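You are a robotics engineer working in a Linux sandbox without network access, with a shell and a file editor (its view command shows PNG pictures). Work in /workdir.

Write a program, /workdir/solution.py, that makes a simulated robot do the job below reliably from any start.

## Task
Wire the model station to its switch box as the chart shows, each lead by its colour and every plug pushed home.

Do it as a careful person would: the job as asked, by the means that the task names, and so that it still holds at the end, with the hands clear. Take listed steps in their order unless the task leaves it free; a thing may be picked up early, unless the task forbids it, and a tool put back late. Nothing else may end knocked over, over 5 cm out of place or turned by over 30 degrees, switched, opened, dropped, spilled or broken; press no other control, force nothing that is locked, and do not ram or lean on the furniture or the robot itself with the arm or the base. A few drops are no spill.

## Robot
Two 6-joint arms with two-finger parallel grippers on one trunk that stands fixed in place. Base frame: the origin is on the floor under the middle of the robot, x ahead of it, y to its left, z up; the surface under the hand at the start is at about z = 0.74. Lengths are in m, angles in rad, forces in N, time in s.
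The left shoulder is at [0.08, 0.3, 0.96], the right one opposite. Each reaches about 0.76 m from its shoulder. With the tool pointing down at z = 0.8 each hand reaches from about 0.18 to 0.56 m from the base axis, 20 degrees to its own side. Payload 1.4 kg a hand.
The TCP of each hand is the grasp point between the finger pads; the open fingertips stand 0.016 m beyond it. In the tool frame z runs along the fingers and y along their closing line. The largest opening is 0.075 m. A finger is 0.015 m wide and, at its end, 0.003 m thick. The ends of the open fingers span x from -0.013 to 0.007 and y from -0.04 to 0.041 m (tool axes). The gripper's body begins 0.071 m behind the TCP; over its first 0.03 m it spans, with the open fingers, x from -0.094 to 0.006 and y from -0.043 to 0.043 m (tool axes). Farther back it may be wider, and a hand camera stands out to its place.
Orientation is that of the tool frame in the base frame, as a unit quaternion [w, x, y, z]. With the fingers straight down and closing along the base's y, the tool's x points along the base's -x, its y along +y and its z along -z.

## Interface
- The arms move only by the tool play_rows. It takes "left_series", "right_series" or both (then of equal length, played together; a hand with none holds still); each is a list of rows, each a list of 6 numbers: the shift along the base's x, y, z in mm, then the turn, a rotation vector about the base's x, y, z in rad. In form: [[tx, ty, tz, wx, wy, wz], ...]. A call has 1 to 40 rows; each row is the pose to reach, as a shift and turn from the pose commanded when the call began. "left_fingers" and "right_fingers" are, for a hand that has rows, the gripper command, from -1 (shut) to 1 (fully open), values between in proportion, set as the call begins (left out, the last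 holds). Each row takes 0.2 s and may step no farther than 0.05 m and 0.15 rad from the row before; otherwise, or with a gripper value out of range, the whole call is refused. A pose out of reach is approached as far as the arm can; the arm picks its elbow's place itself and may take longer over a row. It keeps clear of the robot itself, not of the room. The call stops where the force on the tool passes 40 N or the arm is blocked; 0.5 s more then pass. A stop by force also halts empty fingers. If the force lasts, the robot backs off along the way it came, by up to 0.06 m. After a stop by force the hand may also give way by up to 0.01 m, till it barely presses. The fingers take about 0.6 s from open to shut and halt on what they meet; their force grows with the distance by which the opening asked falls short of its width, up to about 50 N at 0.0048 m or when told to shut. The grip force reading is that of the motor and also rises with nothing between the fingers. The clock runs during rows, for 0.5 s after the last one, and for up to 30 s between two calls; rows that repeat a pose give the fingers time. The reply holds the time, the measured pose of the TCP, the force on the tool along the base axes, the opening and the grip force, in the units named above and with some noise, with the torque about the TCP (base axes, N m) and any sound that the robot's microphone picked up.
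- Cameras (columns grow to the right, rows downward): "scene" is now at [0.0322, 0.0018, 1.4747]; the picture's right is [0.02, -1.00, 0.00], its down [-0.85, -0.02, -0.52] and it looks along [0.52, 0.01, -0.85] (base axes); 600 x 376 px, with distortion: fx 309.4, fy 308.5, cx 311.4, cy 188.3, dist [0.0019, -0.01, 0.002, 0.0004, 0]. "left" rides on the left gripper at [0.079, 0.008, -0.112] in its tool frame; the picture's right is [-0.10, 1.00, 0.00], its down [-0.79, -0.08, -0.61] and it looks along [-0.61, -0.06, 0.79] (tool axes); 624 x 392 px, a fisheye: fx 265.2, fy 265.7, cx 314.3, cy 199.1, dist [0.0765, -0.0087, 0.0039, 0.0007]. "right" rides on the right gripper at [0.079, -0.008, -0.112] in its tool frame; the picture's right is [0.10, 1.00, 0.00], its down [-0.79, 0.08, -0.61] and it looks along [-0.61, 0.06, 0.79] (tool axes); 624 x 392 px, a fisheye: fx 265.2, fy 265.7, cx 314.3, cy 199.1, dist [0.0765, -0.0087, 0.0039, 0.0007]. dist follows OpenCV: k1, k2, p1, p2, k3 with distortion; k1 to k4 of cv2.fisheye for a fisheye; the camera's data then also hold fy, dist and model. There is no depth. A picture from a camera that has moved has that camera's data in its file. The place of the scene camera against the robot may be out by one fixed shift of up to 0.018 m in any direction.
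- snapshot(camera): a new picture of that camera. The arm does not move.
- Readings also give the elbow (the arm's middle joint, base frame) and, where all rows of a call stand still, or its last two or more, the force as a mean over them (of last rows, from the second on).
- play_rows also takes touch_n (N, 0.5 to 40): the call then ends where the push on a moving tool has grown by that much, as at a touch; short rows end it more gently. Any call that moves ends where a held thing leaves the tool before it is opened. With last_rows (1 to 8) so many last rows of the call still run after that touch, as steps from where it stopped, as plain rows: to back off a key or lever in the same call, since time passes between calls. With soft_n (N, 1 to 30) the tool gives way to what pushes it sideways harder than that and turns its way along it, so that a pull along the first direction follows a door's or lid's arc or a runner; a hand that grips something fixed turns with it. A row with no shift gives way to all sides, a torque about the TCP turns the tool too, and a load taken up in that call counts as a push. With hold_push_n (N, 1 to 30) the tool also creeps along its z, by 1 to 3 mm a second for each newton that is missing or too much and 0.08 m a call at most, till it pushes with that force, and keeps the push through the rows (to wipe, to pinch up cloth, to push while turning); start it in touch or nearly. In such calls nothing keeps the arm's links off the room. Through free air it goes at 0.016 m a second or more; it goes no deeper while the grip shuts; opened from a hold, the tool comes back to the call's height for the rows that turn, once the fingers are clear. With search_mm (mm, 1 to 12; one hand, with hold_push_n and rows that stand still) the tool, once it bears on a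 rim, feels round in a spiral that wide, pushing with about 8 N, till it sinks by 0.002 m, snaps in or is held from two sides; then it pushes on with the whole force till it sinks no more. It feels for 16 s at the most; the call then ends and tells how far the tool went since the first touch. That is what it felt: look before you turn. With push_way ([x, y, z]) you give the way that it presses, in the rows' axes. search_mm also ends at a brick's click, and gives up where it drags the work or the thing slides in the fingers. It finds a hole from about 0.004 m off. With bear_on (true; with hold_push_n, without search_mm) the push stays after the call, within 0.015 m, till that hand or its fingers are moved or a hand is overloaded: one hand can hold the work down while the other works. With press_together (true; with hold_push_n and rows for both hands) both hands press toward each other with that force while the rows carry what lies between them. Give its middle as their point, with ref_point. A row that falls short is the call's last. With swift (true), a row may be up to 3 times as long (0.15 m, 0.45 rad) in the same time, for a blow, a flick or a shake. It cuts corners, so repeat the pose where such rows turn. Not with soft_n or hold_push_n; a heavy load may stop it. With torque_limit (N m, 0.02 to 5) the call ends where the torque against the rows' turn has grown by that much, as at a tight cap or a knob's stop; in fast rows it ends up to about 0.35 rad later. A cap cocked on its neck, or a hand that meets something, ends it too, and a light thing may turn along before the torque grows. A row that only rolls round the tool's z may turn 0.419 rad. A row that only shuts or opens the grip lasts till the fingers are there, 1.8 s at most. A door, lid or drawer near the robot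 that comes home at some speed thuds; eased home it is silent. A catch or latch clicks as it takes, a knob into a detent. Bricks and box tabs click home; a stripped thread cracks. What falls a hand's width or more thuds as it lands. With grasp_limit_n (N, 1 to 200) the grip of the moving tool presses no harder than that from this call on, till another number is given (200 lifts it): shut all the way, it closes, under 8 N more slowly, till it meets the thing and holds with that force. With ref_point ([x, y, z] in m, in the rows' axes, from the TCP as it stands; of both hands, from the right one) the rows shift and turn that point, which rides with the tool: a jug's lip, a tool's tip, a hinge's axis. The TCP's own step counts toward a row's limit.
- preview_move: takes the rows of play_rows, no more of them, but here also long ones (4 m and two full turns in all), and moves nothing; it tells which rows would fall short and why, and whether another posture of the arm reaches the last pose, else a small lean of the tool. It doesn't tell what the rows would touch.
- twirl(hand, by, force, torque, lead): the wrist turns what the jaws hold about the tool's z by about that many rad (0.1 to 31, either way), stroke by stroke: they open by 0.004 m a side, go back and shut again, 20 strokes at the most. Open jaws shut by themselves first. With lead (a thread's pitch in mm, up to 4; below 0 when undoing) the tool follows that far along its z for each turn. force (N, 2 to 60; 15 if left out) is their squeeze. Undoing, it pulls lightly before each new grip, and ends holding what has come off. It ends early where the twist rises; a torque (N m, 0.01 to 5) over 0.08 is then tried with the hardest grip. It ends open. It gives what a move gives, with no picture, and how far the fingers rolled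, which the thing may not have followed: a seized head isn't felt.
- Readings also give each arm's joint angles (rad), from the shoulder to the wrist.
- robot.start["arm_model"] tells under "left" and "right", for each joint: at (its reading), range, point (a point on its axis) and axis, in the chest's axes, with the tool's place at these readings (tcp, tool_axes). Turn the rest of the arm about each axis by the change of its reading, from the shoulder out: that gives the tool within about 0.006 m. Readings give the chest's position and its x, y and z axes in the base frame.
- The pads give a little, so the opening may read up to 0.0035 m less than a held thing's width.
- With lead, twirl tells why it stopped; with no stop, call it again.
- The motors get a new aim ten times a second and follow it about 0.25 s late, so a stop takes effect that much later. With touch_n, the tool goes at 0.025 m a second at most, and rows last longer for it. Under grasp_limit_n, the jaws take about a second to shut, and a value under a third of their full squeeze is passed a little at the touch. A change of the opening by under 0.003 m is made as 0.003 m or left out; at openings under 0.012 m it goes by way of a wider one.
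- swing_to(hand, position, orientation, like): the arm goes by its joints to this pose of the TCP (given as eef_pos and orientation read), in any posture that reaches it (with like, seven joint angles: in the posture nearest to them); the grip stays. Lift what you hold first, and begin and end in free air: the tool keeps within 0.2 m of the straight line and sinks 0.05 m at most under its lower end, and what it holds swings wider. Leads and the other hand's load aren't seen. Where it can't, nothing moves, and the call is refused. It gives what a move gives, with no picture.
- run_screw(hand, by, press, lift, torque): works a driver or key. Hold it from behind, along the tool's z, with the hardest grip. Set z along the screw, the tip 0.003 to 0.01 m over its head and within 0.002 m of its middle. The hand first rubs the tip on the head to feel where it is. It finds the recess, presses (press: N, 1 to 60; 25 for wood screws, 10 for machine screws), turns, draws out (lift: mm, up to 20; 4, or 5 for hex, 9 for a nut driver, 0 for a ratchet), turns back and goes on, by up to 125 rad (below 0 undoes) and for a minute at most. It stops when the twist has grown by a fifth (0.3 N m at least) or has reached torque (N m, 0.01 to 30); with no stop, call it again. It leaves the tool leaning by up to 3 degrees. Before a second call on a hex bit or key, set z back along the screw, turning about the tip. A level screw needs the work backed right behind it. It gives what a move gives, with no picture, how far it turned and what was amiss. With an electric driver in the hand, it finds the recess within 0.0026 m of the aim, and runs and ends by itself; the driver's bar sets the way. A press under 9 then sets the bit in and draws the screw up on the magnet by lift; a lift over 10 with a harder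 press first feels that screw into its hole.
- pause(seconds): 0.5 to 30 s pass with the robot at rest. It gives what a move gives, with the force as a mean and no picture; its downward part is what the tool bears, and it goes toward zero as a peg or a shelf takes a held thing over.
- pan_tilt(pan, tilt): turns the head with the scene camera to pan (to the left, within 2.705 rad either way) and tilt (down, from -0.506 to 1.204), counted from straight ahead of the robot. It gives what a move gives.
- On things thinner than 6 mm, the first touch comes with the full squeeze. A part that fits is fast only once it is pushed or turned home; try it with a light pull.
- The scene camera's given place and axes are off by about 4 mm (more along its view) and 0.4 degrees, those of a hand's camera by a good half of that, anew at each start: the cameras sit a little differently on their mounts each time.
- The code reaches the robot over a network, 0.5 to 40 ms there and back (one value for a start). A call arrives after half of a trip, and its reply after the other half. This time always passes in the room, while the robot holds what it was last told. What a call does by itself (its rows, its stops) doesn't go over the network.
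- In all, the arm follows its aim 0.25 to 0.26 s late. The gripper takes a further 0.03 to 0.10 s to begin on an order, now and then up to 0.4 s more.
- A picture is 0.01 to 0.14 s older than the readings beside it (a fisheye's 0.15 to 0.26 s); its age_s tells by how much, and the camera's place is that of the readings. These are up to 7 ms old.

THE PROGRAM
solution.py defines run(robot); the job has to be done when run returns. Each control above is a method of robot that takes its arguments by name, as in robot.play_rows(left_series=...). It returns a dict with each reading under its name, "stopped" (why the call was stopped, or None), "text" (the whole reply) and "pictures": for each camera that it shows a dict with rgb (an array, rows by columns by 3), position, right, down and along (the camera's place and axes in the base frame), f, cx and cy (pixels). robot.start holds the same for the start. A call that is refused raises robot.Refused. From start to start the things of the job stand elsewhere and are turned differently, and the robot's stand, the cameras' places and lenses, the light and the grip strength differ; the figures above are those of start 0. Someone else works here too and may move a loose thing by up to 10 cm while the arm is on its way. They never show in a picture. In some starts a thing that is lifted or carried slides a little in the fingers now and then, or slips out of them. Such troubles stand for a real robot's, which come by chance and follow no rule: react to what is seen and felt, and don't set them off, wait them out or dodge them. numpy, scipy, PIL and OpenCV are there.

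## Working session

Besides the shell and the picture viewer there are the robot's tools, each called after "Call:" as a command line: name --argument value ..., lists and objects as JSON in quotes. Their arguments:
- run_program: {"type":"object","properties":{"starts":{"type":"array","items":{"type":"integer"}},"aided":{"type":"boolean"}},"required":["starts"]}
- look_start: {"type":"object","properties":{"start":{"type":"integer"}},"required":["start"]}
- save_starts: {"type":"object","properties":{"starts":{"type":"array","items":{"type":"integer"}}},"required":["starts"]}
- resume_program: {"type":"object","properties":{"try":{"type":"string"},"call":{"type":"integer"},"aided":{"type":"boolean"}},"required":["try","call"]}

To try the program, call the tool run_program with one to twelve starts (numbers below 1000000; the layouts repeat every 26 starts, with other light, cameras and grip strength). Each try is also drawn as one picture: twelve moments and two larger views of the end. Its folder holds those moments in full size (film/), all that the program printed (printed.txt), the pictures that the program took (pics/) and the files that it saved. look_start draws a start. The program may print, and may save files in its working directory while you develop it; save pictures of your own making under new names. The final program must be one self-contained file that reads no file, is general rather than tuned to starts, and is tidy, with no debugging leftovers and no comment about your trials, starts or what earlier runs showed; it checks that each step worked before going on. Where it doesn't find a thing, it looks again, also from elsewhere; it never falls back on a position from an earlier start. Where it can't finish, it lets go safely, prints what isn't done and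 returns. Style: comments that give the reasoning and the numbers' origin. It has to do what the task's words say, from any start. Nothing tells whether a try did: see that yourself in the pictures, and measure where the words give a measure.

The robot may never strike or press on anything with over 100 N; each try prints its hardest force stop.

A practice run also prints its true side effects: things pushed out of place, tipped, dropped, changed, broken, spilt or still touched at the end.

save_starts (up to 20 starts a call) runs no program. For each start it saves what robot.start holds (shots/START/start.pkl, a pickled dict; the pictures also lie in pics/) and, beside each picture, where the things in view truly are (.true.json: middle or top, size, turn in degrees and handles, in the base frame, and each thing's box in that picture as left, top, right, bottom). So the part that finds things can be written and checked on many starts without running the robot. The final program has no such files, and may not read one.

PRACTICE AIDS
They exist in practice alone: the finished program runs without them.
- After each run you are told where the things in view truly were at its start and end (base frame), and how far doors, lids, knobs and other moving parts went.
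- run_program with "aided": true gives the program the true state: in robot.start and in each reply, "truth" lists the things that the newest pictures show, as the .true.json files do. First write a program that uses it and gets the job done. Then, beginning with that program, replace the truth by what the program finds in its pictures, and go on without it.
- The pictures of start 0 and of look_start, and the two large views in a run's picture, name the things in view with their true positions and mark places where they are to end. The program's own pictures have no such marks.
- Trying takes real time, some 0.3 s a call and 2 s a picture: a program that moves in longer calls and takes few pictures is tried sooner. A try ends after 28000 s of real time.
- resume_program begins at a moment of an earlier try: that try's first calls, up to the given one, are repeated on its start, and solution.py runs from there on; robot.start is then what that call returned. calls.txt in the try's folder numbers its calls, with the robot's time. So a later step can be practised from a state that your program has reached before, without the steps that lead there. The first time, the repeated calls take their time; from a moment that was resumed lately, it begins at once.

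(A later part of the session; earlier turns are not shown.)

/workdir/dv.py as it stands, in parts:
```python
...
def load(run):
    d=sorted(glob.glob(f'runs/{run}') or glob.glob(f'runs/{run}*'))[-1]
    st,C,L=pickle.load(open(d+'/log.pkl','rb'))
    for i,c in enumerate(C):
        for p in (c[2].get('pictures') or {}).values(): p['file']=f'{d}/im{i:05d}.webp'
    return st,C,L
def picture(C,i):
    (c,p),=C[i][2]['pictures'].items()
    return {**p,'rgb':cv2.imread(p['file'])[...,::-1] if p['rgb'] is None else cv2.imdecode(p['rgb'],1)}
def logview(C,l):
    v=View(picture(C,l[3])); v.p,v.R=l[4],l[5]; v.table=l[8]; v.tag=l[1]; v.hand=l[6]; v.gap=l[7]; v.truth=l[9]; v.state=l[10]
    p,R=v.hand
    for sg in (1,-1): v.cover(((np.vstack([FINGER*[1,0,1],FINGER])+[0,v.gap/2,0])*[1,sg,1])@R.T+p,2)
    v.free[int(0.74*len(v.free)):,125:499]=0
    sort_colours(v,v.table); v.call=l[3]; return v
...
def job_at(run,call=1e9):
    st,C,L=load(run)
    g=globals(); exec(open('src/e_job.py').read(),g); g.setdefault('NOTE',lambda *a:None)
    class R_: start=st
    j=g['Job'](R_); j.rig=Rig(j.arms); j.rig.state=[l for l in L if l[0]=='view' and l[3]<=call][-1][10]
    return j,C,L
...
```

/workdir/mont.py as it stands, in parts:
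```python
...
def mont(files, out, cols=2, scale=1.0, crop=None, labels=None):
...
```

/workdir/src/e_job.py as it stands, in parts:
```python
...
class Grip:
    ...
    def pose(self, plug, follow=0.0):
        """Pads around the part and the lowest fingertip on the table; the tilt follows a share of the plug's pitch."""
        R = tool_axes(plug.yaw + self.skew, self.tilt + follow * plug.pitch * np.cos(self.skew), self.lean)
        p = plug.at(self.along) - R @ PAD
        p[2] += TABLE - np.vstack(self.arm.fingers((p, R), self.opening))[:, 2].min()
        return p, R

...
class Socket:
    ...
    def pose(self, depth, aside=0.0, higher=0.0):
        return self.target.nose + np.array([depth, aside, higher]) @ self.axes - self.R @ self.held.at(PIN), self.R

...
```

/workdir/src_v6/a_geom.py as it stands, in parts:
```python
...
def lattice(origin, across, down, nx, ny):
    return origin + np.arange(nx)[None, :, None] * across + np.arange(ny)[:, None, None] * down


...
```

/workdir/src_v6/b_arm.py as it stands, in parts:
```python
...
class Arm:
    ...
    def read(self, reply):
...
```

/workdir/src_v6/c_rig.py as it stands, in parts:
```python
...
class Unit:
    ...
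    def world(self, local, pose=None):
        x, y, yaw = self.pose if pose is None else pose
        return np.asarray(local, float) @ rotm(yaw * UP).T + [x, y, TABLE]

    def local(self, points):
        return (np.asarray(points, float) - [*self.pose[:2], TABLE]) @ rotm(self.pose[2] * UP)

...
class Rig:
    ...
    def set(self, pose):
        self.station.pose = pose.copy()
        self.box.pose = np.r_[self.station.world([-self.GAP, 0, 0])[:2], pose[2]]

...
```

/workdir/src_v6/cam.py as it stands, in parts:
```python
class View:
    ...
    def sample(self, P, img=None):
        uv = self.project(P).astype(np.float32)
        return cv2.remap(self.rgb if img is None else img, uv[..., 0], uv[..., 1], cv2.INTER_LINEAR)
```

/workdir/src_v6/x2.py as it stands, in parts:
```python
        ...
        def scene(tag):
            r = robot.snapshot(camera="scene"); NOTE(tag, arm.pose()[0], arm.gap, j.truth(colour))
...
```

```bash
cd /workdir && sed -n 515,996p src/e_job.py
```

```text
    def close_in(self, colour, planned, grip):
        """Brings the open hand down to just above a plug and finds it exactly, from two heights."""
        arm = grip.arm
        p, R = grip.pose(planned)
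        height = next(h for h in (0.09, 0.07, 0.05, 0.03) if h < 0.04 or arm.room(p + h * UP, R) > 0.02)
        self.travel(arm, p + height * UP, R, opening=max(grip.opening, 0.028))
        first = self.look(arm)
        plug = fit_either_way(first, colour, planned, (0.006, 0.005, 1e-4, 0.1, 1e-3), (0.03, 0.03, 1e-4, 0.5, 1e-3), 0.1)
        NOTE("hover", plug.middle, plug.axis, plug.score)
        if plug.score > 0.3 and plug.axis @ planned.axis > 0.9:
            p, R = grip.pose(plug)
            arm.go([(p + 0.024 * UP, R)], hold=2, step=0.025, opening=grip.opening)
            plug = fit_plug([first, self.look(arm)], colour, plug, (0.004, 0.001, 0.004, 0.04, 0.15),
                            (0.03, 0.02, 0.008, 0.3, 0.25))
            # A plug rests on the table; if it seems to lie higher, it is the hand that is lower.
            error = (plug.middle[2] - TABLE - rest_height(plug.pitch)) * UP
            NOTE("plug", plug.middle, np.degrees([plug.yaw, plug.pitch]), error[2] * 1000, plug.score, self.truth(colour))
            if plug.score > 0.45:
                arm.rest = (arm.rest[0] - error, arm.rest[1])
                if abs(plug.pitch) > rad(9):  # three times what the fit errs by
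                    return plug.moved(-error, np.eye(3))
                return lying(plug.middle, plug.yaw)
        self.spot(first, [colour], planned.middle, 0.28)  # someone may have moved it by 0.1 m
        raise Setback("the plug is not where it was")

    def pick(self, colour, planned, grip):
        """Takes a plug off the table and returns its pose in the tool frame."""
        arm = grip.arm
        self.lost_at[colour] = planned.middle
        self.loose[colour].remove(planned)
        plug = self.close_in(colour, planned, grip)
        for follow in (1, 0.5, 0):
            p, R = grip.pose(plug, follow)
            if min(arm.room(p, R), arm.room(p + 0.025 * UP, R)) > 0.02 and self.clearance(arm, p, R, grip.opening) > 0:
                break
        else:
            raise Setback("the plug lies out of this grip's reach")
        self.handled += 1
        for height in (0.02, 0.017, 0.014, 0.009, 0.004, 0):
            arm.step(p + height * UP, R)
            if height < 0.01 and arm.pose()[0][2] > p[2] + height + 0.008:
                break
        else:
            arm.press([(p, R)], -3 * UP, PAD)
        NOTE("down", (arm.pose()[0] - p) * 1000, arm.force)
        if arm.pose()[0][2] > p[2] + 0.006:
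            raise Setback("a finger has landed on something")
        if plug.at(grip.along)[2] > LYING + 0.002:
            arm.settle(p + (plug.at(grip.along)[2] - LYING) * UP, R, 0.0012)
        arm.grip(0)
        self.check_grip(grip)
        p, R = arm.pose()
        # The pads turn the plug square to themselves.
        level = unit(np.cross(R[:, 1], UP))
        level *= np.sign(level @ plug.axis)
        axis = unit(R.T @ (level + np.tan(plug.pitch) * UP) * [1, 0, 1])
        held = Plug(R.T @ (plug.at(grip.along) - p) * [1, 0, 1] - axis * grip.along, axis)
        # Drawn backward first, the pin does not lift a cord that lies over it.
        lift = [(p + 0.004 * UP - 0.012 * level, R), (p + 0.025 * UP - 0.022 * level, R)]
        if grip.part == "pin" or any(arm.room(*pose) < 0.05 or self.clearance(arm, *pose, arm.gap) < 0.006 for pose in lift):
            lift = [(p + 0.025 * UP, R)]
        arm.go(lift, step=0.012)
        self.check_grip(grip)
        NOTE("held", held.nose, held.axis, arm.gap)
        return held

    def draw_out(self, grip, colour, twin):
        """Draws a lead from under a cord that lies across it, which would else be thrown over or lifted along."""
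        arm, R = grip.arm, grip.arm.pose()[1]
        if self.littered(colour, twin, 0.13, 0.02) > 0.03:
            for p in twin.at(np.array([-0.26, -0.22, -0.18])) + 0.08 * UP:
                if abs(twin.nose[1]) + 0.1 < abs(p[1]) < 0.58 and arm.room(p, R) > 0.07 and self.clearance(arm, p, R) > 0.02:
                    return self.tow(grip, colour, self.route(arm, p, R, 0.06, [arm.pose()[0]]))

    def hoist(self, grip, colour, socket, twin):
        """Hangs a lead from the held plug, which untwists it, and lays its other end where it can be taken well.

        The twin comes down on its pin and tips over toward the hand. It ends with its middle 39 mm from that spot, and
        with 0.7 of the heading that points away from the socket.
        """
        arm, home = grip.arm, socket.target

        def above(spot, higher=0.0):
            """With the hand 0.34 m high, the twin's pin hangs 15 mm above the table and 45 mm behind it."""
            p = spot + [0.045, 0, 0.34 - RADIUS + higher]
            return next(((p, R) for R in (tool_axes(0, rad(35)), tool_axes(0, rad(55))) if arm.room(p, R) > 0.03), None)

        def footing(plug):
            return plug.middle + 0.039 * heading(plug.yaw / 0.7)

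        options = []
        for x in np.arange(-0.1, 0.17, 0.02):
            for y in np.arange(-0.38, 0.39, 0.02):
                middle = self.rig.box.world([x, y, 0])
                plug = lying(middle, 0.7 * np.arctan2(*(middle - home.at(-0.08))[1::-1]))
                span = np.linalg.norm(plug.at(-BODY - CONE) - home.at(-BODY - CONE))
                if 0.1 < span < CORD - 0.045 and self.rig.distance(plug.at(np.array([PIN, -BODY - CONE]))).min() > 0.035:
                    options.append((self.bed_cost((colour, 1), plug, 0.036) + 2 * np.linalg.norm(middle - twin.middle), plug))
        bed = self.best_bed((colour, 1), options, lambda plug: above(footing(plug)))
        if bed is None:
            return twin
        self.draw_out(grip, colour, twin)
        top, R = above(footing(bed))
        # The twin goes round the box's end, and high enough to pass over the loops that hang there.
        corner = np.array([footing(bed)[0], max(twin.middle[1], footing(bed)[1], key=abs), LYING])
        spots = [*np.linspace(twin.middle, corner, 5), footing(bed)]
        poses = list(filter(None, (above(spot, 0.05) or above(spot, 0.025) or above(spot) for spot in spots)))
        self.tow(grip, colour, arm.path(poses[:1]))
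        arm.go(poses[1:] + [(top, R)], step=0.02, hold=6)
        end, turn = socket.pose(-0.026, 0, 0.07)[0], rotv(socket.R @ R.T)
        # Straight down at first, so that the pin has a footing before the cord draws sideways.
        poses = [(top + (end - top) * [across, across, down], rotm(across * turn) @ R)
                 for across, down in ((0, 0.16), (0.25, 0.26), (0.5, 0.42), (0.75, 0.65), (1, 1))]
        arm.go([pose for pose in poses if arm.room(*pose) > 0.02], step=0.015)
        self.lost_at[colour] = bed.middle
        self.check_grip(grip)
        return bed

    @staticmethod
    def check_grip(grip):
        # The 12 mm body reads 10.8 mm in the soft pads; its tail or a cord reads far less, a cord beside it more.
        least, most = (0.0097, 0.0122) if grip.part == "body" else (0.001, 0.0122)
        if not least < grip.arm.gap < most:
            raise Setback(f"the fingers do not hold the plug by its {grip.part} ({grip.arm.gap} m)")

    def let_go(self, arm):
        """Opens the fingers a little and lifts them off, straight up where the arm can."""
        if arm.shut:
            arm.grip(max(0.022, arm.gap + 0.008))
        p, R = arm.pose()
        ways = [p + rise * UP - (0.04 - rise) * R[:, 2] for rise in (0.04, 0.02, 0)]
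        # At full reach only the way to the shoulder is left, and at the robot's body only the way ahead.
        ways += [p + 0.03 * UP + 0.04 * way for way in (unit(arm.chain.points[0] - p), heading(0.0))
                 if self.clearance(arm, p + 0.015 * UP + 0.02 * way, R) > 0.005]
        arm.go([(max(ways, key=lambda way: min(arm.room(way, R, arm.gap), 0.02)), R)], step=0.02)

    def lay_down(self, grip, colour, origin, twins, wanted):
        """Lays the held plug on bare table, clear of the wanted lead's loop and where a good grip can be taken."""
        arm, anchor, place = grip.arm, self.anchor(colour), (colour, self.open_ends(colour)[0])
        target, here = self.home(*place), arm.pose()[0]
        upright = Grip(arm, grip.tilt, 0, np.pi * grip.reversed, grip.part, direct=grip.direct)
        now = np.arctan2(-arm.pose()[1][0, 1], arm.pose()[1][1, 1]) - upright.skew  # the plug's present heading
        # The top reaches 0.13 m or more before the box. Drawn straight back, a lead keeps its shape.
        beds = [lying(self.rig.box.world([x, y, 0]), yaw) for x in np.arange(-0.1, 0.17, 0.02)
                for y in np.arange(-0.42, 0.43, 0.03) for yaw in rad(np.arange(-120, 121, 30))]
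        beds += [lying(origin.at(-back), origin.yaw) for back in np.arange(0.035, 0.11, 0.01)]
        options = []
        for plug in beds:
            if (self.rig.distance(plug.at(np.arange(-0.048, 0.025, 0.012))).min() > 0.02
                    and self.rig.box.local(plug.middle)[0] > -0.11
                    and (anchor is None or np.linalg.norm(plug.at(-BODY - CONE) - anchor) < CORD - 0.05)):
                cost = (self.bed_cost(place, plug, 0.024) + 3 * np.linalg.norm(plug.nose - here)
                        + 5 * any(np.linalg.norm(twin.middle - plug.middle) < 0.033 for twin in twins)
                        + 3 * self.before_socket(colour, plug))
                if wanted != colour:
                    cost += 10 * self.under_loop(wanted, plug, 0.015) + abs(wrap(plug.yaw - now))
                else:
                    cost += 3 * np.linalg.norm(plug.nose - target.nose) + 0.4 * abs(plug.yaw)
                options.append((cost, plug))

        def feasible(plug):
            p, R = upright.pose(plug)
            return min(arm.room(p, R), arm.room(p + 0.06 * UP, R)) > 0.07 and self.clearance(arm, p, R) > 0.01

        plug = self.best_bed(place, options, feasible)
        if plug is None:
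            raise Setback("no place to lay the plug down")
        p, R = upright.pose(plug)
        self.carry(grip, colour, p + 0.022 * UP, R, 0.06)
        self.look(arm)
        for height in (0.014, 0.008, 0.004, 0.0015):
            arm.step(p + height * UP, R)
        self.let_go(arm)
        self.lost_at[colour] = plug.middle

    def withdraw(self, arm):
        """After a setback: lowers what the hand holds as far as there is room, lets go and gets clear."""
        p, R = arm.pose()
        if arm.shut and arm.gap > 0.001:
            for drop in np.arange(p[2] - TABLE - 0.022, 0, -0.01):
                if all(arm.room(p - h * UP, R) > 0 and self.clearance(arm, p - h * UP, R) > 0.006 for h in (drop, drop / 2)):
                    arm.play(arm.path([(p - drop * UP, R)]), step=0.015)
                    break
        if arm.shut or p[2] < TABLE + 0.08 or arm.spare(arm.q, arm.gap) < 0:
            self.let_go(arm)

    def feel_plug(self, colour, socket, aside):
        """Learns where the held plug's pin truly is, by a touch on the face beside the socket and a picture."""
        arm, target = socket.arm, socket.target
        for depth in (-0.012, -0.008, -0.003, 0.002):
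            arm.step(*socket.pose(depth, aside))
        socket.press(5, 0.002, aside, 0)
        NOTE("touch", socket.tip() * 1000, arm.force)
        rest = arm.rest
        view = self.look(arm, learn=False)
        p, R = arm.pose()
        # The picture gives the nose's direction; the touch puts it one pin's length before the face.
        guess = socket.held.moved(p, R)
        ray = R @ ((guess.nose - view.p) @ R * [1, 0, 1])
        guess.nose += ray * ((target.at(-PIN) - guess.nose) @ target.axis) / (ray @ target.axis)
        held, arm.rest = find_held(view, colour, guess).seen_from(p, R), rest
        NOTE("nose", socket.held.nose, held.nose, round(np.degrees(held.pitch - socket.held.pitch)), view.tracked, self.truth(colour))
        HELD(self, arm, view, colour, held, "touch")
        socket.update(held)
        face = socket.tip()[0]
        arm.go([socket.pose(-0.01, aside)], step=0.008)
        return face

    def find_hole(self, grip, socket, face):
        """Pokes where the hole most likely is, ruling out each place where the pin meets the face."""
        arm = socket.arm
        places = np.stack(np.meshgrid(*[np.arange(-0.006, 0.0061, 0.0005)] * 2), -1)
        # The pin is placed to about 1.3 mm, now and then worse, and less well in height.
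        spread = ((places / [0.0011, 0.0015]) ** 2).sum(-1)
        belief = np.exp(-spread / 2) + 0.05 * np.exp(-spread / 12)
        for poke in range(10):
            aim = places.reshape(-1, 2)[cv2.GaussianBlur(belief, (0, 0), 2).argmax()]
            for depth in (-0.008, -0.0065, -0.005):
                arm.step(*socket.pose(depth, *aim))
            self.check_grip(grip)
            if not poke:
                HELD(self, arm, self.look(arm), self.colour, socket.held, "aim")
            for depth in (-0.004, -0.0028, -0.0016, -0.0004):
                arm.step(*socket.pose(depth, *aim))
            lead, landed = arm.lead, socket.tip()
            arm.step(*socket.pose(0.0015, *aim))
            arm.lead = lead
            socket.press(5, 0.002, *aim)
            first = socket.tip()
            if socket.tip()[0] > face + 0.001:
                socket.press(8, socket.tip()[0] + 0.002, *socket.tip()[1:])
            NOTE("poke", aim * 1000, landed * 1000, first * 1000, socket.tip() * 1000, face * 1000, arm.force)
            if socket.tip()[0] > face + 0.004:
                return
            # The hole's funnel would have caught the pin within 1.4 mm.
            belief *= 1 - 0.9 * np.exp(-(np.linalg.norm(places - landed[1:], axis=-1) / 0.0014) ** 4)
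            arm.go([socket.pose(-0.012, *aim)], step=0.008)
        raise Setback("the pin does not find the hole")

    def push(self, socket):
        """Pushes ever harder until the plug snaps, then once more. True if it snapped.

        A straight plug snaps at about 11 N. What it takes beyond that is the friction of a pin that is askew by a degree
        or two, which rocking takes away.
        """
        arm, centre = socket.arm, socket.tip()[1:]
        forces = [*range(14, socket.strength - 1, 3), socket.strength]
        for force, rock in [(11, 0)] + [(force, rock) for force in forces for rock in (0, rad(3))]:
            socket.press(force, min(socket.tip()[0] + 0.002, PIN + 0.001), *centre, rock=rock)
            NOTE("push", force, socket.strength, socket.tip() * 1000, arm.force, arm.sounds, "rock" * bool(rock))
            if "snap" in arm.sounds:
                socket.press(min(force + 4, socket.strength), PIN + 0.001, *centre)
                break
        socket.ease()
        NOTE("eased", socket.tip() * 1000, arm.gap, arm.sounds, round(socket.headroom() * 1000, 1))
        snapped, arm.sounds = "snap" in arm.sounds, ""
        return snapped

    def fresh_grip(self, arm, target):
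        """The Socket for an arm that grips a plug which already stands in it; None if it cannot."""
        sockets = (Socket(arm, Grip(arm, rad(tilt), direct=True).held(), target) for tilt in TILTS)
        return next((socket for socket in sockets if socket.usable), None)

    def regrip(self, socket, depth):
        """Grips a plug afresh that stands in its socket, which lets it line itself up with the hole."""
        arm, target = socket.arm, socket.target
        arm.grip(0.02)
        arm.settle(*socket.pose(depth))
        arm.grip(0)
        self.check_grip(Grip(arm, 0))
        socket.held = Plug(target.at(depth - PIN), target.axis).seen_from(*arm.pose())

    def push_home(self, place, socket):
        """From here on the plug stays in its socket, whatever happens.

        A plug that is held askew jams, and fingers too near its nose meet the face first: both call for a new grip.
        """
        arm = socket.arm
        self.seated.add(place)
        self.unsure.add(place)
        try:
            snapped = self.push(socket)
            again = (not snapped or socket.headroom() < 0.001) and self.fresh_grip(arm, socket.target)
            if again:
                self.regrip(again, min(socket.tip()[0], PIN - 0.001))
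                snapped |= self.push(again)
            if snapped or place in self.snapped:  # one that has stayed home does not snap a second time
                self.snapped.add(place)
                self.unsure.discard(place)
        except Setback as setback:
            self.report(setback, place)
            arm.play([arm.q])
        self.let_go(arm)

    def insert(self, grip, place, socket):
        arm, (colour, end) = grip.arm, place
        # 15 mm aside, the plug's rim shows against the plain face and not against the gold ring.
        aside = 0.015 * (arm.sign if (3 - WIRING[colour][end]) * arm.sign < 3 else -arm.sign)
        self.carry(grip, colour, *socket.pose(-STANDOFF, aside), 0.085 + 0.02 * end)
        self.look(arm)
        socket.target = self.home(*place)
        arm.sounds = ""
        try:
            self.find_hole(grip, socket, self.feel_plug(colour, socket, aside))
        except Setback:
            socket.back_off()
            raise
        self.push_home(place, socket)

    def reseat(self, place, out):
        """Pushes a plug home that stands out of its socket, with the arm that can push harder there."""
        sockets = [self.fresh_grip(arm, self.home(*place)) for arm in self.arms]
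        socket = max(filter(None, sockets), key=lambda socket: socket.strength, default=None)
        if socket is None:
            raise Setback("the socket is out of reach")
        arm, self.colour = socket.arm, place[0]
        p, R = socket.pose(PIN - out)
        self.travel(arm, p + 0.03 * UP, R, opening=0.022)
        self.look(arm)
        for height in (0.022, 0.016, 0.01, 0.004):
            arm.step(p + height * UP, R)
        arm.sounds = ""
        try:
            self.regrip(socket, PIN - out)
        except Setback:
            self.let_go(arm)
            raise
        self.push_home(place, socket)

    def handle(self, place, colour, plug, grip):
        """A plug goes into its socket, or to a better place."""
        arm, awkward = grip.arm, self.awkward(colour, plug)
        twins = [other for other in self.free_plugs(colour) if other is not plug]
        self.colour = colour  # DEV
        NOTE("grip", place, colour, arm.side, grip.part, grip.margin, np.degrees([grip.tilt, grip.lean, grip.skew]), grip.direct, plug.middle, round(np.degrees(plug.yaw)), [round(c) for c in plug.crowding.values()], "hoist" * bool(awkward and grip.direct))
        try:
            held = self.pick(colour, plug, grip)
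            self.loose[colour] = []
            if grip.direct:
                try:
                    socket, twin = Socket(arm, held, self.home(*place)), (twins + [plug])[0]
                    if not socket.usable:
                        raise Setback("the socket is out of this grip's reach")
                    if awkward:
                        twin = self.hoist(grip, colour, socket, twin)
                    self.insert(grip, place, socket)
                    self.lost_at[colour] = self.dragged(colour, twin).middle
                    return
                except Setback as setback:
                    if arm.gap < 0.0097:
                        grip.part = "cord"  # it has slid in the fingers, but may still be carried to a good place
                    self.check_grip(grip)
                    self.report(setback, place)
                    self.failures.append((plug.middle, grip))
            self.lay_down(grip, colour, plug, twins, place[0])
            self.setbacks[place] += colour == place[0] and not grip.direct  # so that this cannot go on for ever
        except Setback:
            self.failures.append((plug.middle, grip))
            raise

    # ------------------------------------------------------------ the whole job

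    def report(self, setback, place=None):
        if place:
            self.setbacks[place] += 1
        print(f"!{len(self.robot.calls)} {place and place[0] + str(place[1])}: {setback}")

    def recover(self, place):
        """Looks for a plug that is neither home nor in the list."""
        colour, turn = place[0], 40 * (self.setbacks[place] % 2)
        self.searched[colour] = self.handled
        self.search(colour, turn)
        if not self.found(colour):
            out = self.standing_out(self.overlook(self.home(*place).middle, turn), *place)
            if out is not None:
                self.reseat(place, out)
            elif not self.loose[colour]:
                raise Setback("no free plug in sight")

    def advance(self, place):
        """One step toward filling a socket: look, move another lead's plug out of the way, or take a plug."""
        colour = place[0]
        if not self.loose[colour] or not self.found(colour) and self.searched.get(colour) != self.handled:
            return self.recover(place)
        obstacles = [(other, plug) for other in WIRING if other != colour and self.cleared[other] < 3
                     for plug in self.free_plugs(other) if plug.score > SURE and self.under_loop(colour, plug)]
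        options = [(*self.plan(other, plug, False), other, plug) for other, plug in obstacles]
        # One that is hard to take is better left where it is.
        options = [option for option in options if option[0] < RELAY + 6] or [
            (*self.plan(colour, plug), colour, plug) for plug in self.free_plugs(colour)]
        NOTE("options", [(o[2], round(o[0], 1)) for o in options])
        _, grip, other, plug = min(options, key=lambda option: option[0])
        if grip is None:
            self.loose[colour] = []
            raise Setback("the plug cannot be reached")
        if plug.seen < self.handled and self.looks < 3:
            plug.seen, self.looks = self.handled, self.looks + 1
            return self.survey(plug.middle)
        self.looks = 0
        self.cleared[other] += other != colour
        self.handle(place, other, plug, grip)
        if other != colour:
            self.survey(plug.middle)
        elif place in self.unsure:
            self.check(place)

    def check(self, place):
        """Looks at a plug that is taken to be home, from several sides if need be, and sees to it if it is not."""
        outs, empty = [], False
        for turn in (0, 45, -25):
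            view = self.overlook(self.home(*place).middle, turn)
            out = self.standing_out(view, *place)
            if out is not None and out < HOME and place in self.snapped:
                self.unsure.discard(place)
                return
            outs += [] if out is None else [out]
            empty = empty or self.shows_empty(view, place)
        if empty and not outs:
            for places in (self.seated, self.snapped, self.unsure):
                places.discard(place)
            self.lost_at[place[0]] = self.home(*place).middle
            raise Setback("the plug has come out")
        if outs or place in self.unsure:
            self.unsure.add(place)
            self.reseat(place, np.median(outs) if outs else 0.003)

    def attempt(self, step, *arguments, place=None):
        """Runs a step and tells whether it went through; whatever goes wrong in it, the hands end empty and clear."""
        try:
            step(*arguments)
            return True
        except (Setback, self.robot.Refused) as setback:
            self.report(setback, place)
        for arm in self.arms:
            for _ in range(2):
                try:
                    self.withdraw(arm)
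                    break
                except (Setback, self.robot.Refused) as setback:
                    self.report(setback)
        return False

    def wire(self):
        self.setbacks = dict.fromkeys(ORDER, 0)
        while max(arm.reply["time_s"] for arm in self.arms) < PATIENCE:
            todo = [(colour, end) for colour, end in ORDER
                    if self.open_ends(colour)[:1] == [end] and self.setbacks[colour, end] < 11]
            if not todo:
                break
            # A plug that gives much trouble waits for the others, which may be what is in its way.
            place = min(todo, key=lambda place: self.setbacks[place] > 6)
            self.attempt(self.advance, place, place=place)

    def inspect(self):
        """Looks at every plug once more, since handling the others may have drawn it out."""
        doubts = sorted(self.seated, key=lambda place: self.home(*place).nose[1])
        while doubts:
            place = doubts.pop(0)
            if place not in self.unsure:
                view = self.overlook(self.home(*place).middle)
                outs = {other: self.standing_out(view, *other) for other in [place] + doubts
                        if np.linalg.norm(self.home(*other).middle - self.home(*place).middle) < 0.12}
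                fine = [other for other, out in outs.items() if out is not None and out < HOME and other not in self.unsure]
                doubts = [other for other in doubts if other not in fine]
                if place in fine:
                    continue
            self.attempt(self.check, place, place=place)

    def run(self):
        if any(self.attempt(self.calibrate) for _ in range(3)):
            self.attempt(self.search)
            for _ in range(4):
                self.wire()
                if self.attempt(self.inspect) and len(self.seated - self.unsure) == len(ORDER):
                    break
        for arm in self.arms * 2:
            self.attempt(self.park, arm)
        print("!seated", len(self.seated), "unsure", self.unsure, "missing", set(ORDER) - self.seated, self.handled, len(self.robot.calls))


def run(robot):
    Job(robot).run()
```

```bash
cd /workdir && sed -n 255,276p src/e_job.py; grep -n "def hides" -A22 src/c_rig.py; grep -n "def distance" -B2 -A14 src/c_rig.py; grep -n "blocks\|BLOCK" src/c_rig.py; ls runs | tail -14; cat t79.py | head -40
```

```text
        if start[0] > -0.04 and abs(start[1]) > 0.17 and abs(end[1]) < abs(start[1]) - 0.05 and end[0] < 0:
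            via.append(self.rig.box.world([-0.09, start[1], 0.05]))  # keeps what trails off the box's corner
        if anchor is not None and end[2] > 0.05 and self.outward(colour, via[0]) < 0.03:
            # A cord's slack stays on the side from which its plug comes to the station.
            via.append(self.rig.box.world([-0.03, self.rig.box.local(anchor)[1] + 0.15 * OUTWARD[colour], 0.05]))
        self.tow(grip, colour, self.route(arm, p, R, over, via))

    # ------------------------------------------------------------ seeing

    def look(self, arm, learn=True):
        view = arm.snapshot()
        view.tracked = self.rig.track(arm, view, learn=learn)
        tint = table_colour(view, self.rig)
        self.tints[arm] = self.tints[arm] if tint is None else tint
        sort_colours(view, self.tints[arm])
        SEEN(self, arm, view)
        return view

    def calibrate(self):
        """Finds the rig with the head, then shows it to each hand's camera from several sides."""
        self.rig = Rig(self.arms)
        for arm in self.arms:
164:    def hides(self, view, points):
165-        """Whether the rig covers points near the table or stands between them and a camera."""
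166-        rays = view.p - points
167-        rays = rays / rays[..., 2:]
168-        return np.any([self.distance(points + rays * height) < 0.002 for height in (0, 0.026, 0.075, 0.15)], 0)
169-
170-    def locate(self, view):
171-        """The station's pose in a scene picture, coarse to fine, and how well it fits."""
172-        best, pose = -1.0, np.array([0.52, 0.0, 0.0])
173-        for depth, turn, count, sideways in ((0.20, 0.4, (41, 11), 0.3), (0.008, 0.05, (9, 11), 0.015)):
174-            start = pose
175-            for dx in np.linspace(-depth, depth, count[0]):
176-                for yaw in np.linspace(-turn, turn, count[1]):
177-                    trial = start + [dx, 0, yaw]
178-                    score, shift = self.front.slide(view, trial, sideways, 0)
179-                    if score > best:
180-                        best, pose = score, np.r_[self.station.world(shift, trial)[:2], trial[2]]
181-        return pose, best
182-
183-    def set(self, pose):
184-        self.station.pose = pose.copy()
185-        self.box.pose = np.r_[self.station.world([-self.GAP, 0, 0])[:2], pose[2]]
186-
24-        return self.world([0, (3 - k) * self.pitch, self.socket_z])
25-
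26:    def distance(self, points):
27-        """Of points from the unit's block."""
28-        half = np.array([self.depth, self.width, self.height]) / 2
29-        return np.linalg.norm(np.maximum(np.abs(self.local(points) - half * [1, 0, 1]) - half, 0), axis=-1)
30-
31-
32-class Face:
33-    """A unit's front or top as a straightened picture, with marks that can be found again."""
34-
35-    RIM = 50   # cells around the face
36-    HALF = 15  # a mark is a patch of 19 mm, enough for a socket's ring
37-
38-    def __init__(self, owner, top=False):
39-        self.owner = owner
40-        rim = self.RIM * CELL
--
154-        self.station.pose, self.box.pose, self.arms[0].errors, self.arms[1].errors = np.split(x.copy(), [3, 6, 24])
155-
156:    def distance(self, points):
157-        """Of points from the station, the models on its top, the chart behind it, the box, and the lugs of both."""
158-        local = self.station.local(points)
159-        blocks = [((0.0, 0.13), 0.227, 0.085), ((0.012, 0.13), 0.22, 0.17), ((0.13, 0.25), 0.24, 0.4),
160-                  ((-self.GAP, -0.06), 0.158, 0.034), ((-0.093, -0.072), 0.18, 0.005), ((0.054, 0.105), 0.25, 0.005)]
161-        return np.min([np.linalg.norm(np.maximum(np.maximum([x0, -half, -1] - local, local - [x1, half, top]), 0), axis=-1)
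162-                       for (x0, x1), half, top in blocks], 0)
163-
164-    def hides(self, view, points):
165-        """Whether the rig covers points near the table or stands between them and a camera."""
166-        rays = view.p - points
167-        rays = rays / rays[..., 2:]
168-        return np.any([self.distance(points + rays * height) < 0.002 for height in (0, 0.026, 0.075, 0.15)], 0)
169-
170-    def locate(self, view):
159:        blocks = [((0.0, 0.13), 0.227, 0.085), ((0.012, 0.13), 0.22, 0.17), ((0.13, 0.25), 0.24, 0.4),
162:                       for (x0, x1), half, top in blocks], 0)
020_start71
020_start73
021_start15
021_start20
021_start22
021_start23
021_start24
021_start25
021_start39
021_start58
021_start70
021_start83
021_start94
021_start97
# mosaics of first survey: t79.py RUN[:from:to] ...
from dv import *
ims=[];labs=[]
for run in sys.argv[1:]:
    run,*w=run.split(':'); a,b=map(int,w or (0,56))
    j,C,L=job_at(run); bx=j.rig.box
    pts=bx.world(lattice(np.array([.27,.49,.004]),np.array([0,-.0014,0]),np.array([-.0014,0,0]),700,320))
    out=np.zeros((320,700,3),np.float32); best=np.zeros((320,700))
    for l in [l for l in L if l[0]=='view' and a<=l[3]<=b and l[7]>.06]:
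        v=logview(C,l); r=v.p-pts; q=r[...,2]/np.linalg.norm(r,axis=-1)**3*(v.sample(cv2.erode(v.free,np.ones((15,15))),pts)>0)
        m=q>best; out[m]=v.sample(v.shares,pts)[m]; best[m]=q[m]
    ims.append(np.clip(out[...,::-1]*215,0,255).astype(np.uint8)); labs.append(f'{run[-2:]} L{int(run.split("start")[1])%26}')
mont(ims,'v/a.png',2,1,labels=labs)
```

```bash
cd /workdir && ls runs/021_start25 | head -20; ls runs/021_start25/film; cat dv.py | head -80; python t79.py 021_start25
```

```text
calls.txt
dev.txt
film
film.png
im00003.webp
im00005.webp
im00007.webp
im00009.webp
im00011.webp
im00013.webp
im00015.webp
im00017.webp
im00020.webp
im00022.webp
im00024.webp
im00026.webp
im00028.webp
im00030.webp
im00032.webp
im00034.webp
00_0s.png
01_47s.png
02_112s.png
03_233s.png
04_362s.png
05_554s.png
06_770s.png
07_950s.png
08_1169s.png
09_1602s.png
10_1978s.png
11_2403s.png
import pickle,time,sys,json,glob
from mont import *
for f in ('a_geom','b_arm','c_rig','d_plug','e_job'): exec(open(f'src/{f}.py').read())
exec(open('devlib.py').read())
np.set_printoptions(precision=4,suppress=True,linewidth=200)
def load(run):
    d=sorted(glob.glob(f'runs/{run}') or glob.glob(f'runs/{run}*'))[-1]
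    st,C,L=pickle.load(open(d+'/log.pkl','rb'))
    for i,c in enumerate(C):
        for p in (c[2].get('pictures') or {}).values(): p['file']=f'{d}/im{i:05d}.webp'
    return st,C,L
def picture(C,i):
    (c,p),=C[i][2]['pictures'].items()
    return {**p,'rgb':cv2.imread(p['file'])[...,::-1] if p['rgb'] is None else cv2.imdecode(p['rgb'],1)}
def logview(C,l):
    v=View(picture(C,l[3])); v.p,v.R=l[4],l[5]; v.table=l[8]; v.tag=l[1]; v.hand=l[6]; v.gap=l[7]; v.truth=l[9]; v.state=l[10]
    p,R=v.hand
    for sg in (1,-1): v.cover(((np.vstack([FINGER*[1,0,1],FINGER])+[0,v.gap/2,0])*[1,sg,1])@R.T+p,2)
    v.free[int(0.74*len(v.free)):,125:499]=0
    sort_colours(v,v.table); v.call=l[3]; return v
def zoom(view,pt,s=6,h=30,pts=(),w=None,gamma=.7):
    w=w or h
    c=np.round(view.project(pt)).astype(int)-[w,h]
    im=cv2.copyMakeBorder((255*(view.rgb[...,::-1]/255)**gamma).astype(np.uint8),400,400,400,400,0)
    c=np.clip(c,-390,[600,380])
    im=cv2.resize(im[c[1]+400:c[1]+400+2*h,c[0]+400:c[0]+400+2*w],None,fx=s,fy=s,interpolation=cv2.INTER_CUBIC)
    for e in pts: cv2.circle(im,tuple(np.round((view.project(e)-c+.5)*s-.5).astype(int)),2,(0,255,255),-1)
    return im[::-1,::-1].copy() if view.fisheye else im

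COLOURS=['red','yellow','green','blue','orange','black','purple']
def colour_map(v,c): return v.maps[c]
def false(v):
    pal={'red':(255,0,0),'yellow':(255,255,0),'green':(0,200,0),'blue':(0,60,255),'orange':(255,128,0),'purple':(200,0,255),'black':(0,0,0)}
    out=np.full(v.rgb.shape,200.,np.float32)
    for c,p in pal.items(): out+=v.maps[c][...,None]*(np.array(p)-out)
    return out
def job_at(run,call=1e9):
    st,C,L=load(run)
    g=globals(); exec(open('src/e_job.py').read(),g); g.setdefault('NOTE',lambda *a:None)
    class R_: start=st
    j=g['Job'](R_); j.rig=Rig(j.arms); j.rig.state=[l for l in L if l[0]=='view' and l[3]<=call][-1][10]
    return j,C,L
def replay(run,call):
    """job with litter and loose plugs as at that call"""
    import re
    j,C,L=job_at(run,call)
    for s in open(sorted(glob.glob(f'runs/{run}'))[-1]+'/dev.txt'):
        m=re.match(r'(\d+) (grip \((\w+) (\d)\)|eased)',s)
        if m and int(m[1])<=call:
            if m[3]: pl=(m[3],int(m[4]))
            else: j.seated.add(pl)
    import os
    f=f'/tmp/rp_{run}_{call}.pkl'
    if os.path.exists(f):
        j.litter,j.loose,j.handled=pickle.load(open(f,'rb')); return j,C,L
    for l in L:
        if l[0]=='view' and l[3]<=call and l[7]>.06:
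            v=logview(C,l); j.overlook=lambda *a,**k:v
            d=v.hand[1]@np.array([-np.sin(rad(15)),0,np.cos(rad(15))]); j.handled+=1
            j.survey(v.p+d*(LYING-v.p[2])/d[2])
    del j.overlook
    pickle.dump((j.litter,j.loose,j.handled),open(f,'wb'))
    return j,C,L
```

View /workdir/v/a.png

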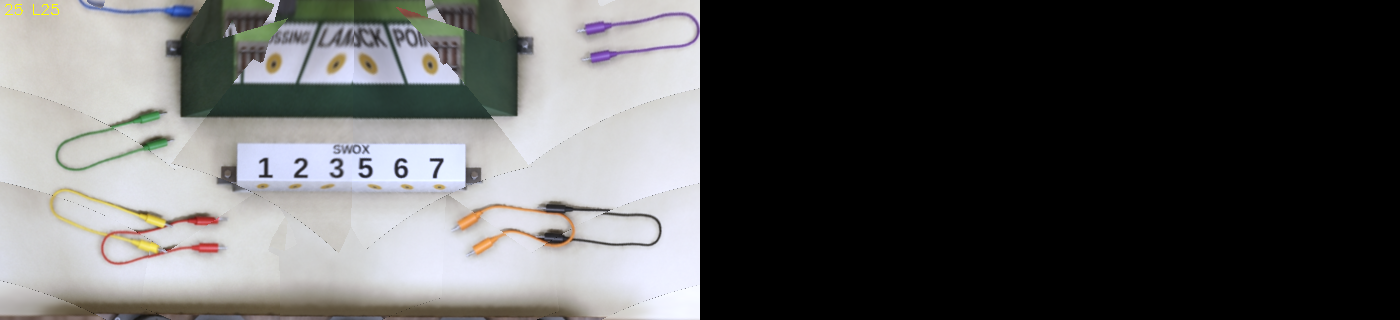

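```bash
cd /workdir && cat > t94.py <<'E'
from dv import *
run='021_start25'
j,C,L=job_at(run); bx=j.rig.box
pts=bx.world(lattice(np.array([.42,.55,.004]),np.array([0,-.0008,0]),np.array([-.0008,0,0]),600,400))
out=np.zeros((400,600,3),np.float32); best=np.zeros((400,600))
calls=[]
for l in [l for l in L if l[0]=='view' and l[3]<=56 and l[7]>.06]:
    v=logview(C,l); r=v.p-pts; q=r[...,2]/np.linalg.norm(r,axis=-1)**3*(v.sample(cv2.erode(v.free,np.ones((15,15))),pts)>0)
    m=q>best; out[m]=v.sample(v.shares,pts)[m]; best[m]=q[m]
    print(l[3],bx.local(v.p)); calls.append(l[3])
im=np.clip(out[...,::-1]*215,0,255).astype(np.uint8)
ims=[im]+[cv2.resize(picture(C,c)['rgb'][::-1,::-1,::-1].copy(),(600,400)) for c in calls[7:9]]+[cv2.resize(picture(C,3)['rgb'][...,::-1].copy(),(600,400))]
mont(ims,'v/a.png',2,1)
print(bx.pose, bx.local(np.array([0.625,0.181,.746])),bx.local(np.array([0.665,0.179,.746])))
E
python t94.py; ls shots | head -40; python - <<'E'
import json,glob
f=glob.glob('/workdir/shots/25/pics/*scene.true.json')
print(f)
print(open(f[0]).read()[:3000])
E
```

```text
34 [-0.1762 -0.2275  0.2401]
36 [-0.159  -0.3577  0.2402]
38 [-0.027  -0.3312  0.2413]
40 [ 0.0676 -0.3625  0.2275]
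42 [-0.0751 -0.161   0.194 ]
44 [-0.1682 -0.0298  0.2433]
47 [-0.0687  0.1617  0.1908]
49 [0.073  0.3641 0.2207]
51 [-0.0243  0.3303  0.24  ]
53 [-0.1521  0.3577  0.2402]
55 [-0.1729  0.2304  0.2393]
[ 0.3655 -0.0462  0.0066] [0.261  0.2255 0.006 ] [0.3009 0.2233 0.006 ]
0
1
10
11
12
13
14
15
16
17
18
19
2
20
21
22
23
24
25
3
4
5
6
7
8
9
['/workdir/shots/25/pics/000_scene.true.json']
{"time_s": 0.0, "things": [{"name": "red lead", "centre": [0.295, 0.239, 0.743], "corners": [[0.271, 0.289, 0.743], [0.288, 0.173, 0.746], [0.328, 0.173, 0.746], [0.3, 0.294, 0.746]], "top_z": 0.746, "box": [197, 222, 245, 245]}, {"name": "red plug", "centre": [0.288, 0.15, 0.746], "size": [0.012, 0.012, 0.05], "yaw": 177.0, "tilt": 90, "foot_top_z": [0.74, 0.753], "box": [243, 233, 261, 238]}, {"name": "red plug", "centre": [0.328, 0.15, 0.746], "size": [0.012, 0.012, 0.05], "yaw": 79.0, "tilt": 90, "foot_top_z": [0.74, 0.752], "box": [245, 220, 263, 225]}, {"name": "yellow lead", "centre": [0.336, 0.312, 0.743], "corners": [[0.296, 0.254, 0.746], [0.334, 0.242, 0.746], [0.368, 0.359, 0.742], [0.342, 0.368, 0.742]], "top_z": 0.746, "box": [176, 209, 221, 233]}, {"name": "yellow plug", "centre": [0.289, 0.233, 0.746], "size": [0.012, 0.012, 0.05], "yaw": -17.0, "tilt": 90, "foot_top_z": [0.74, 0.752], "box": [214, 232, 231, 238]}, {"name": "yellow plug", "centre": [0.327, 0.22, 0.746], "size": [0.012, 0.012, 0.05], "yaw": 9.0, "tilt": 90, "foot_top_z": [0.74, 0.752], "box": [221, 219, 237, 225]}, {"name": "green lead", "centre": [0.43, 0.307, 0.743], "corners": [[0.402, 0.351, 0.742], [0.429, 0.237, 0.746], [0.468, 0.248, 0.746], [0.429, 0.361, 0.742]], "top_z": 0.746, "box": [184, 180, 227, 200]}, {"name": "green plug", "centre": [0.436, 0.215, 0.746], "size": [0.012, 0.012, 0.05], "yaw": -171.0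, "tilt": 90, "foot_top_z": [0.74, 0.752], "box": [227, 186, 244, 192]}, {"name": "green plug", "centre": [0.474, 0.226, 0.746], "size": [0.012, 0.012, 0.05], "yaw": -170.0, "tilt": 90, "foot_top_z": [0.74, 0.753], "box": [225, 175, 242, 181]}, {"name": "blue lead", "centre": [0.65, 0.27, 0.743], "corners": [[0.627, 0.204, 0.746], [0.666, 0.202, 0.746], [0.665, 0.325, 0.742], [0.642, 0.326, 0.742]], "top_z": 0.746, "box": [210, 128, 248, 140]}, {"name": "blue plug", "centre": [0.625, 0.181, 0.746], "size": [0.012, 0.012, 0.05], "yaw": 1.0, "tilt": 90, "foot_top_z": [0.74, 0.753]}, {"name": "blue plug", "centre": [0.665, 0.179, 0.746], "size": [0.012, 0.012, 0.05], "yaw": 25.0, "tilt": 90, "foot_top_z": [0.74, 0.752], "box": [248, 128, 263, 131]}, {"name": "orange lead", "centre": [0.323, -0.306, 0.744], "corners": [[0.3, -0.357, 0.75], [0.327, -0.357, 0.746], [0.339, -0.232, 0.746], [0.304, -0.252, 0.746]], "top_z": 0.75, "box": [391, 216, 440, 234]}, {"name": "orange plug", "centre": [0.293, -0.233, 0.746], "size": [0.012, 0.012, 0.05], "yaw": 32.0, "tilt": 90, "foot_top_z": [0.74, 0.753], "box": [386, 229, 401, 239]}, {"name": "orange plug", "centre": [0.327, -0.212, 0.746], "size": [0.012, 0.012, 0.05], "yaw": 35.0, "tilt": 90, "foot_top_z": [0.74, 0.753], "box": [376, 218, 391, 227]}, {"name": "black lead", "centre": [0.32, -0.425, 0.743], "corners": [[0.303, -0.478, 0.742], [0.332, -0.48, 0.742], [0.343, -0.359, 0.746], [0.303, -0.357, 0.746]], "top_z": 0.746, "box": [436, 217, 482, 233]}]}
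```

View /workdir/v/a.png

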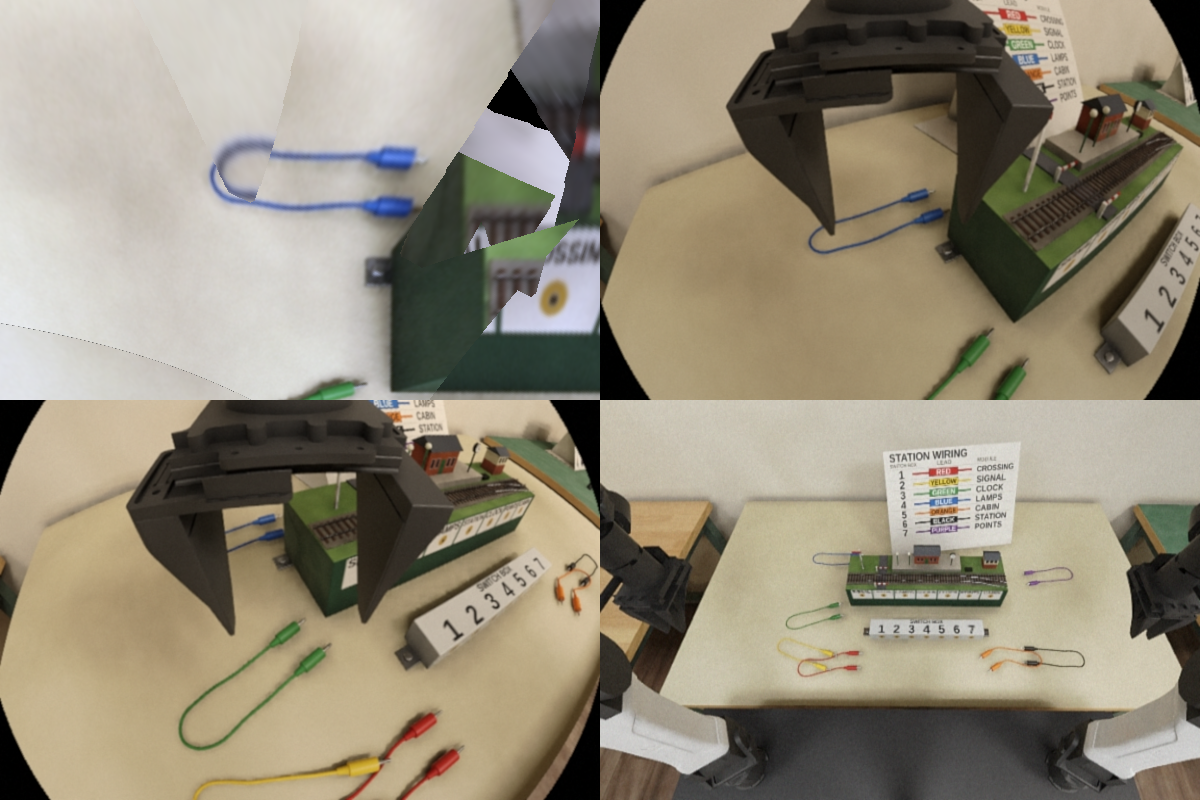

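```bash
cd /workdir && python - <<'E'
import json,glob
import numpy as np
for s in range(26):
    th=[]
    for f in glob.glob(f'/workdir/shots/{s}/pics/*.true.json'):
        th+=json.load(open(f))['things']
    names=set(t['name'] for t in th)
    if s==0: print(names)
    st=[t for t in th if 'station' in t['name']]
    print(s,[ (t['name'],t.get('centre'),t.get('size'),t.get('yaw')) for t in th if not 'plug' in t['name'] and not 'lead' in t['name']][:3], sorted({tuple(t['centre'][:2]) for t in th if t['name']=='blue plug'}))
E
head -c 1500 runs/021_start25/printed.txt; ls runs/021_start25 | grep -v webp
```

```text
{'black lead', 'blue plug', 'red lead', 'blue lead', 'orange lead', 'green lead', 'orange plug', 'yellow plug', 'red plug', 'green plug', 'yellow lead'}
0 [] [(0.585, 0.304), (0.625, 0.3)]
1 [] [(0.572, 0.302), (0.606, 0.281)]
2 [] [(0.605, 0.4), (0.644, 0.404)]
3 [] [(0.574, 0.264), (0.612, 0.275)]
4 [] [(0.589, 0.289), (0.626, 0.302)]
5 [] [(0.548, 0.372), (0.588, 0.375)]
6 [] [(0.486, 0.243), (0.526, 0.245)]
7 [] [(0.597, 0.308)]
8 [] [(0.496, 0.262), (0.536, 0.263)]
9 [] [(0.588, 0.332), (0.625, 0.315)]
10 [] [(0.672, 0.405), (0.711, 0.407)]
11 [] [(0.563, 0.341), (0.597, 0.32)]
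12 [] [(0.538, 0.305), (0.574, 0.324)]
13 [] [(0.675, 0.388), (0.715, 0.387)]
14 [] [(0.557, 0.24), (0.594, 0.226)]
15 [] [(0.503, 0.272), (0.535, 0.295)]
16 [] []
17 [] [(0.63, 0.274), (0.668, 0.287)]
18 [] [(0.629, 0.124), (0.669, 0.127)]
19 [] [(0.441, 0.268), (0.48, 0.273)]
20 [] [(0.643, 0.275), (0.681, 0.266)]
21 [] [(0.65, 0.426), (0.685, 0.446)]
22 [] [(0.662, 0.288), (0.7, 0.299)]
23 [] [(0.63, 0.342), (0.669, 0.337)]
24 [] [(0.643, 0.294), (0.682, 0.283)]
25 [] [(0.625, 0.181), (0.665, 0.179)]
 in sight
!1300 blue0: no free plug in sight
!1334 blue0: no free plug in sight
!1368 blue0: no free plug in sight
!CAP

calls.txt
dev.txt
film
film.png
log.pkl
pics
printed.txt
solution.py
```

```bash
cd /workdir && cat > t95.py <<'E'
from dv import *
ims=[];labs=[]
poses={}
for s in range(26):
    st=pickle.load(open(f'shots/{s}/start.pkl','rb'))
    class R_: start=st
    v=View(st['pictures']['scene'])
    runs=[r for r in sorted(glob.glob('runs/0[12]*_start*')) if int(r.split('start')[1])%26==s and r[5:8]>='016' and glob.glob(r+'/log.pkl')]
    if not runs: print(s,'none'); continue
    r=runs[-1][5:]
    try:
        j,C,L=job_at(r)
    except Exception as e: print(s,r,e); continue
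    i=[k for k,c in enumerate(C[:10]) if 'scene' in (c[2].get('pictures') or {})][0]
    v=View(picture(C,i)); S=j.rig.station
    poses[s]=(r,S.pose.copy())
    # view as on vertical plane x=0.25
    pts=S.world(lattice(np.array([.25,.45,.42]),np.array([0,-.003,0]),np.array([0,0,-.003]),300,200))
    ims.append(v.sample(v.rgb.astype(np.float32),pts)[...,::-1].astype(np.uint8)); labs.append(f'L{s}')
    th=[t for f in glob.glob(f'/workdir/shots/{s}/pics/*.true.json') for t in json.load(open(f))['things']]
    print(s,r,S.pose,[S.local(np.r_[c,0.74])[:2].round(3).tolist() for c in sorted({tuple(t['centre'][:2]) for t in th if t['name']=='blue plug'})])
pickle.dump(poses,open('poses.pkl','wb'))
mont(ims,'v/a.png',5,1,labels=labs)
E
python t95.py
```

```text
0 019_start26 [ 0.5339 -0.0053 -0.0099] [[0.048, 0.31], [0.088, 0.306]]
1 020_start27 [ 0.5154 -0.0039 -0.0098] [[0.054, 0.306], [0.088, 0.286]]
2 020_start54 [0.5222 0.1024 0.0069] [[0.085, 0.297], [0.124, 0.301]]
3 019_start29 [ 0.4734 -0.0383  0.0313] [[0.11, 0.299], [0.148, 0.309]]
4 019_start30 [0.5315 0.0001 0.0035] [[0.059, 0.289], [0.096, 0.302]]
5 021_start83 [0.4743 0.0575 0.0075] [[0.076, 0.314], [0.116, 0.317]]
6 021_start58 [ 0.4714 -0.0428  0.0163] [[0.019, 0.285], [0.059, 0.287]]
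7 020_start33 [0.5246 0.0056 0.0062] [[0.074, 0.302]]
8 020_start60 [ 0.423  -0.0442  0.0111] [[0.076, 0.305], [0.116, 0.306]]
9 020_start35 [ 0.4779 -0.0063 -0.0142] [[0.105, 0.34], [0.143, 0.323]]
10 018_start10 [ 0.5173  0.0931 -0.019 ] [[0.149, 0.315], [0.188, 0.318]]
11 020_start37 [0.517  0.0086 0.0214] [[0.053, 0.331], [0.087, 0.31]]
12 020_start38 [ 0.4723 -0.0089 -0.0222] [[0.059, 0.315], [0.094, 0.335]]
13 021_start39 [0.526  0.112  0.0216] [[0.155, 0.273], [0.195, 0.271]]
14 019_start40 [ 0.4685 -0.1159 -0.0414] [[0.074, 0.359], [0.111, 0.347]]
15 021_start15 [ 0.4794 -0.0626 -0.0288] [[0.014, 0.335], [0.045, 0.359]]
16 021_start94 [0.4202 0.0661 0.046 ] []
17 018_start17 [ 0.5298 -0.0552 -0.0135] [[0.096, 0.331], [0.134, 0.344]]
18 021_start70 [ 0.4719 -0.1576 -0.0159] [[0.153, 0.284], [0.193, 0.288]]
19 021_start97 [ 0.4225 -0.0671 -0.0442] [[0.004, 0.336], [0.042, 0.342]]
20 021_start20 [ 0.5262 -0.0637 -0.033 ] [[0.106, 0.342], [0.144, 0.335]]
21 020_start73 [0.5746 0.1168 0.0319] [[0.085, 0.307], [0.121, 0.325]]
22 021_start22 [0.5223 0.0101 0.0179] [[0.145, 0.275], [0.183, 0.286]]
23 021_start23 [0.5321 0.011  0.0197] [[0.104, 0.329], [0.143, 0.323]]
24 021_start24 [0.5318 0.0032 0.0003] [[0.111, 0.291], [0.15, 0.28]]
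25 021_start25 [ 0.4711 -0.0455  0.0064] [[0.155, 0.226], [0.195, 0.223]]
```

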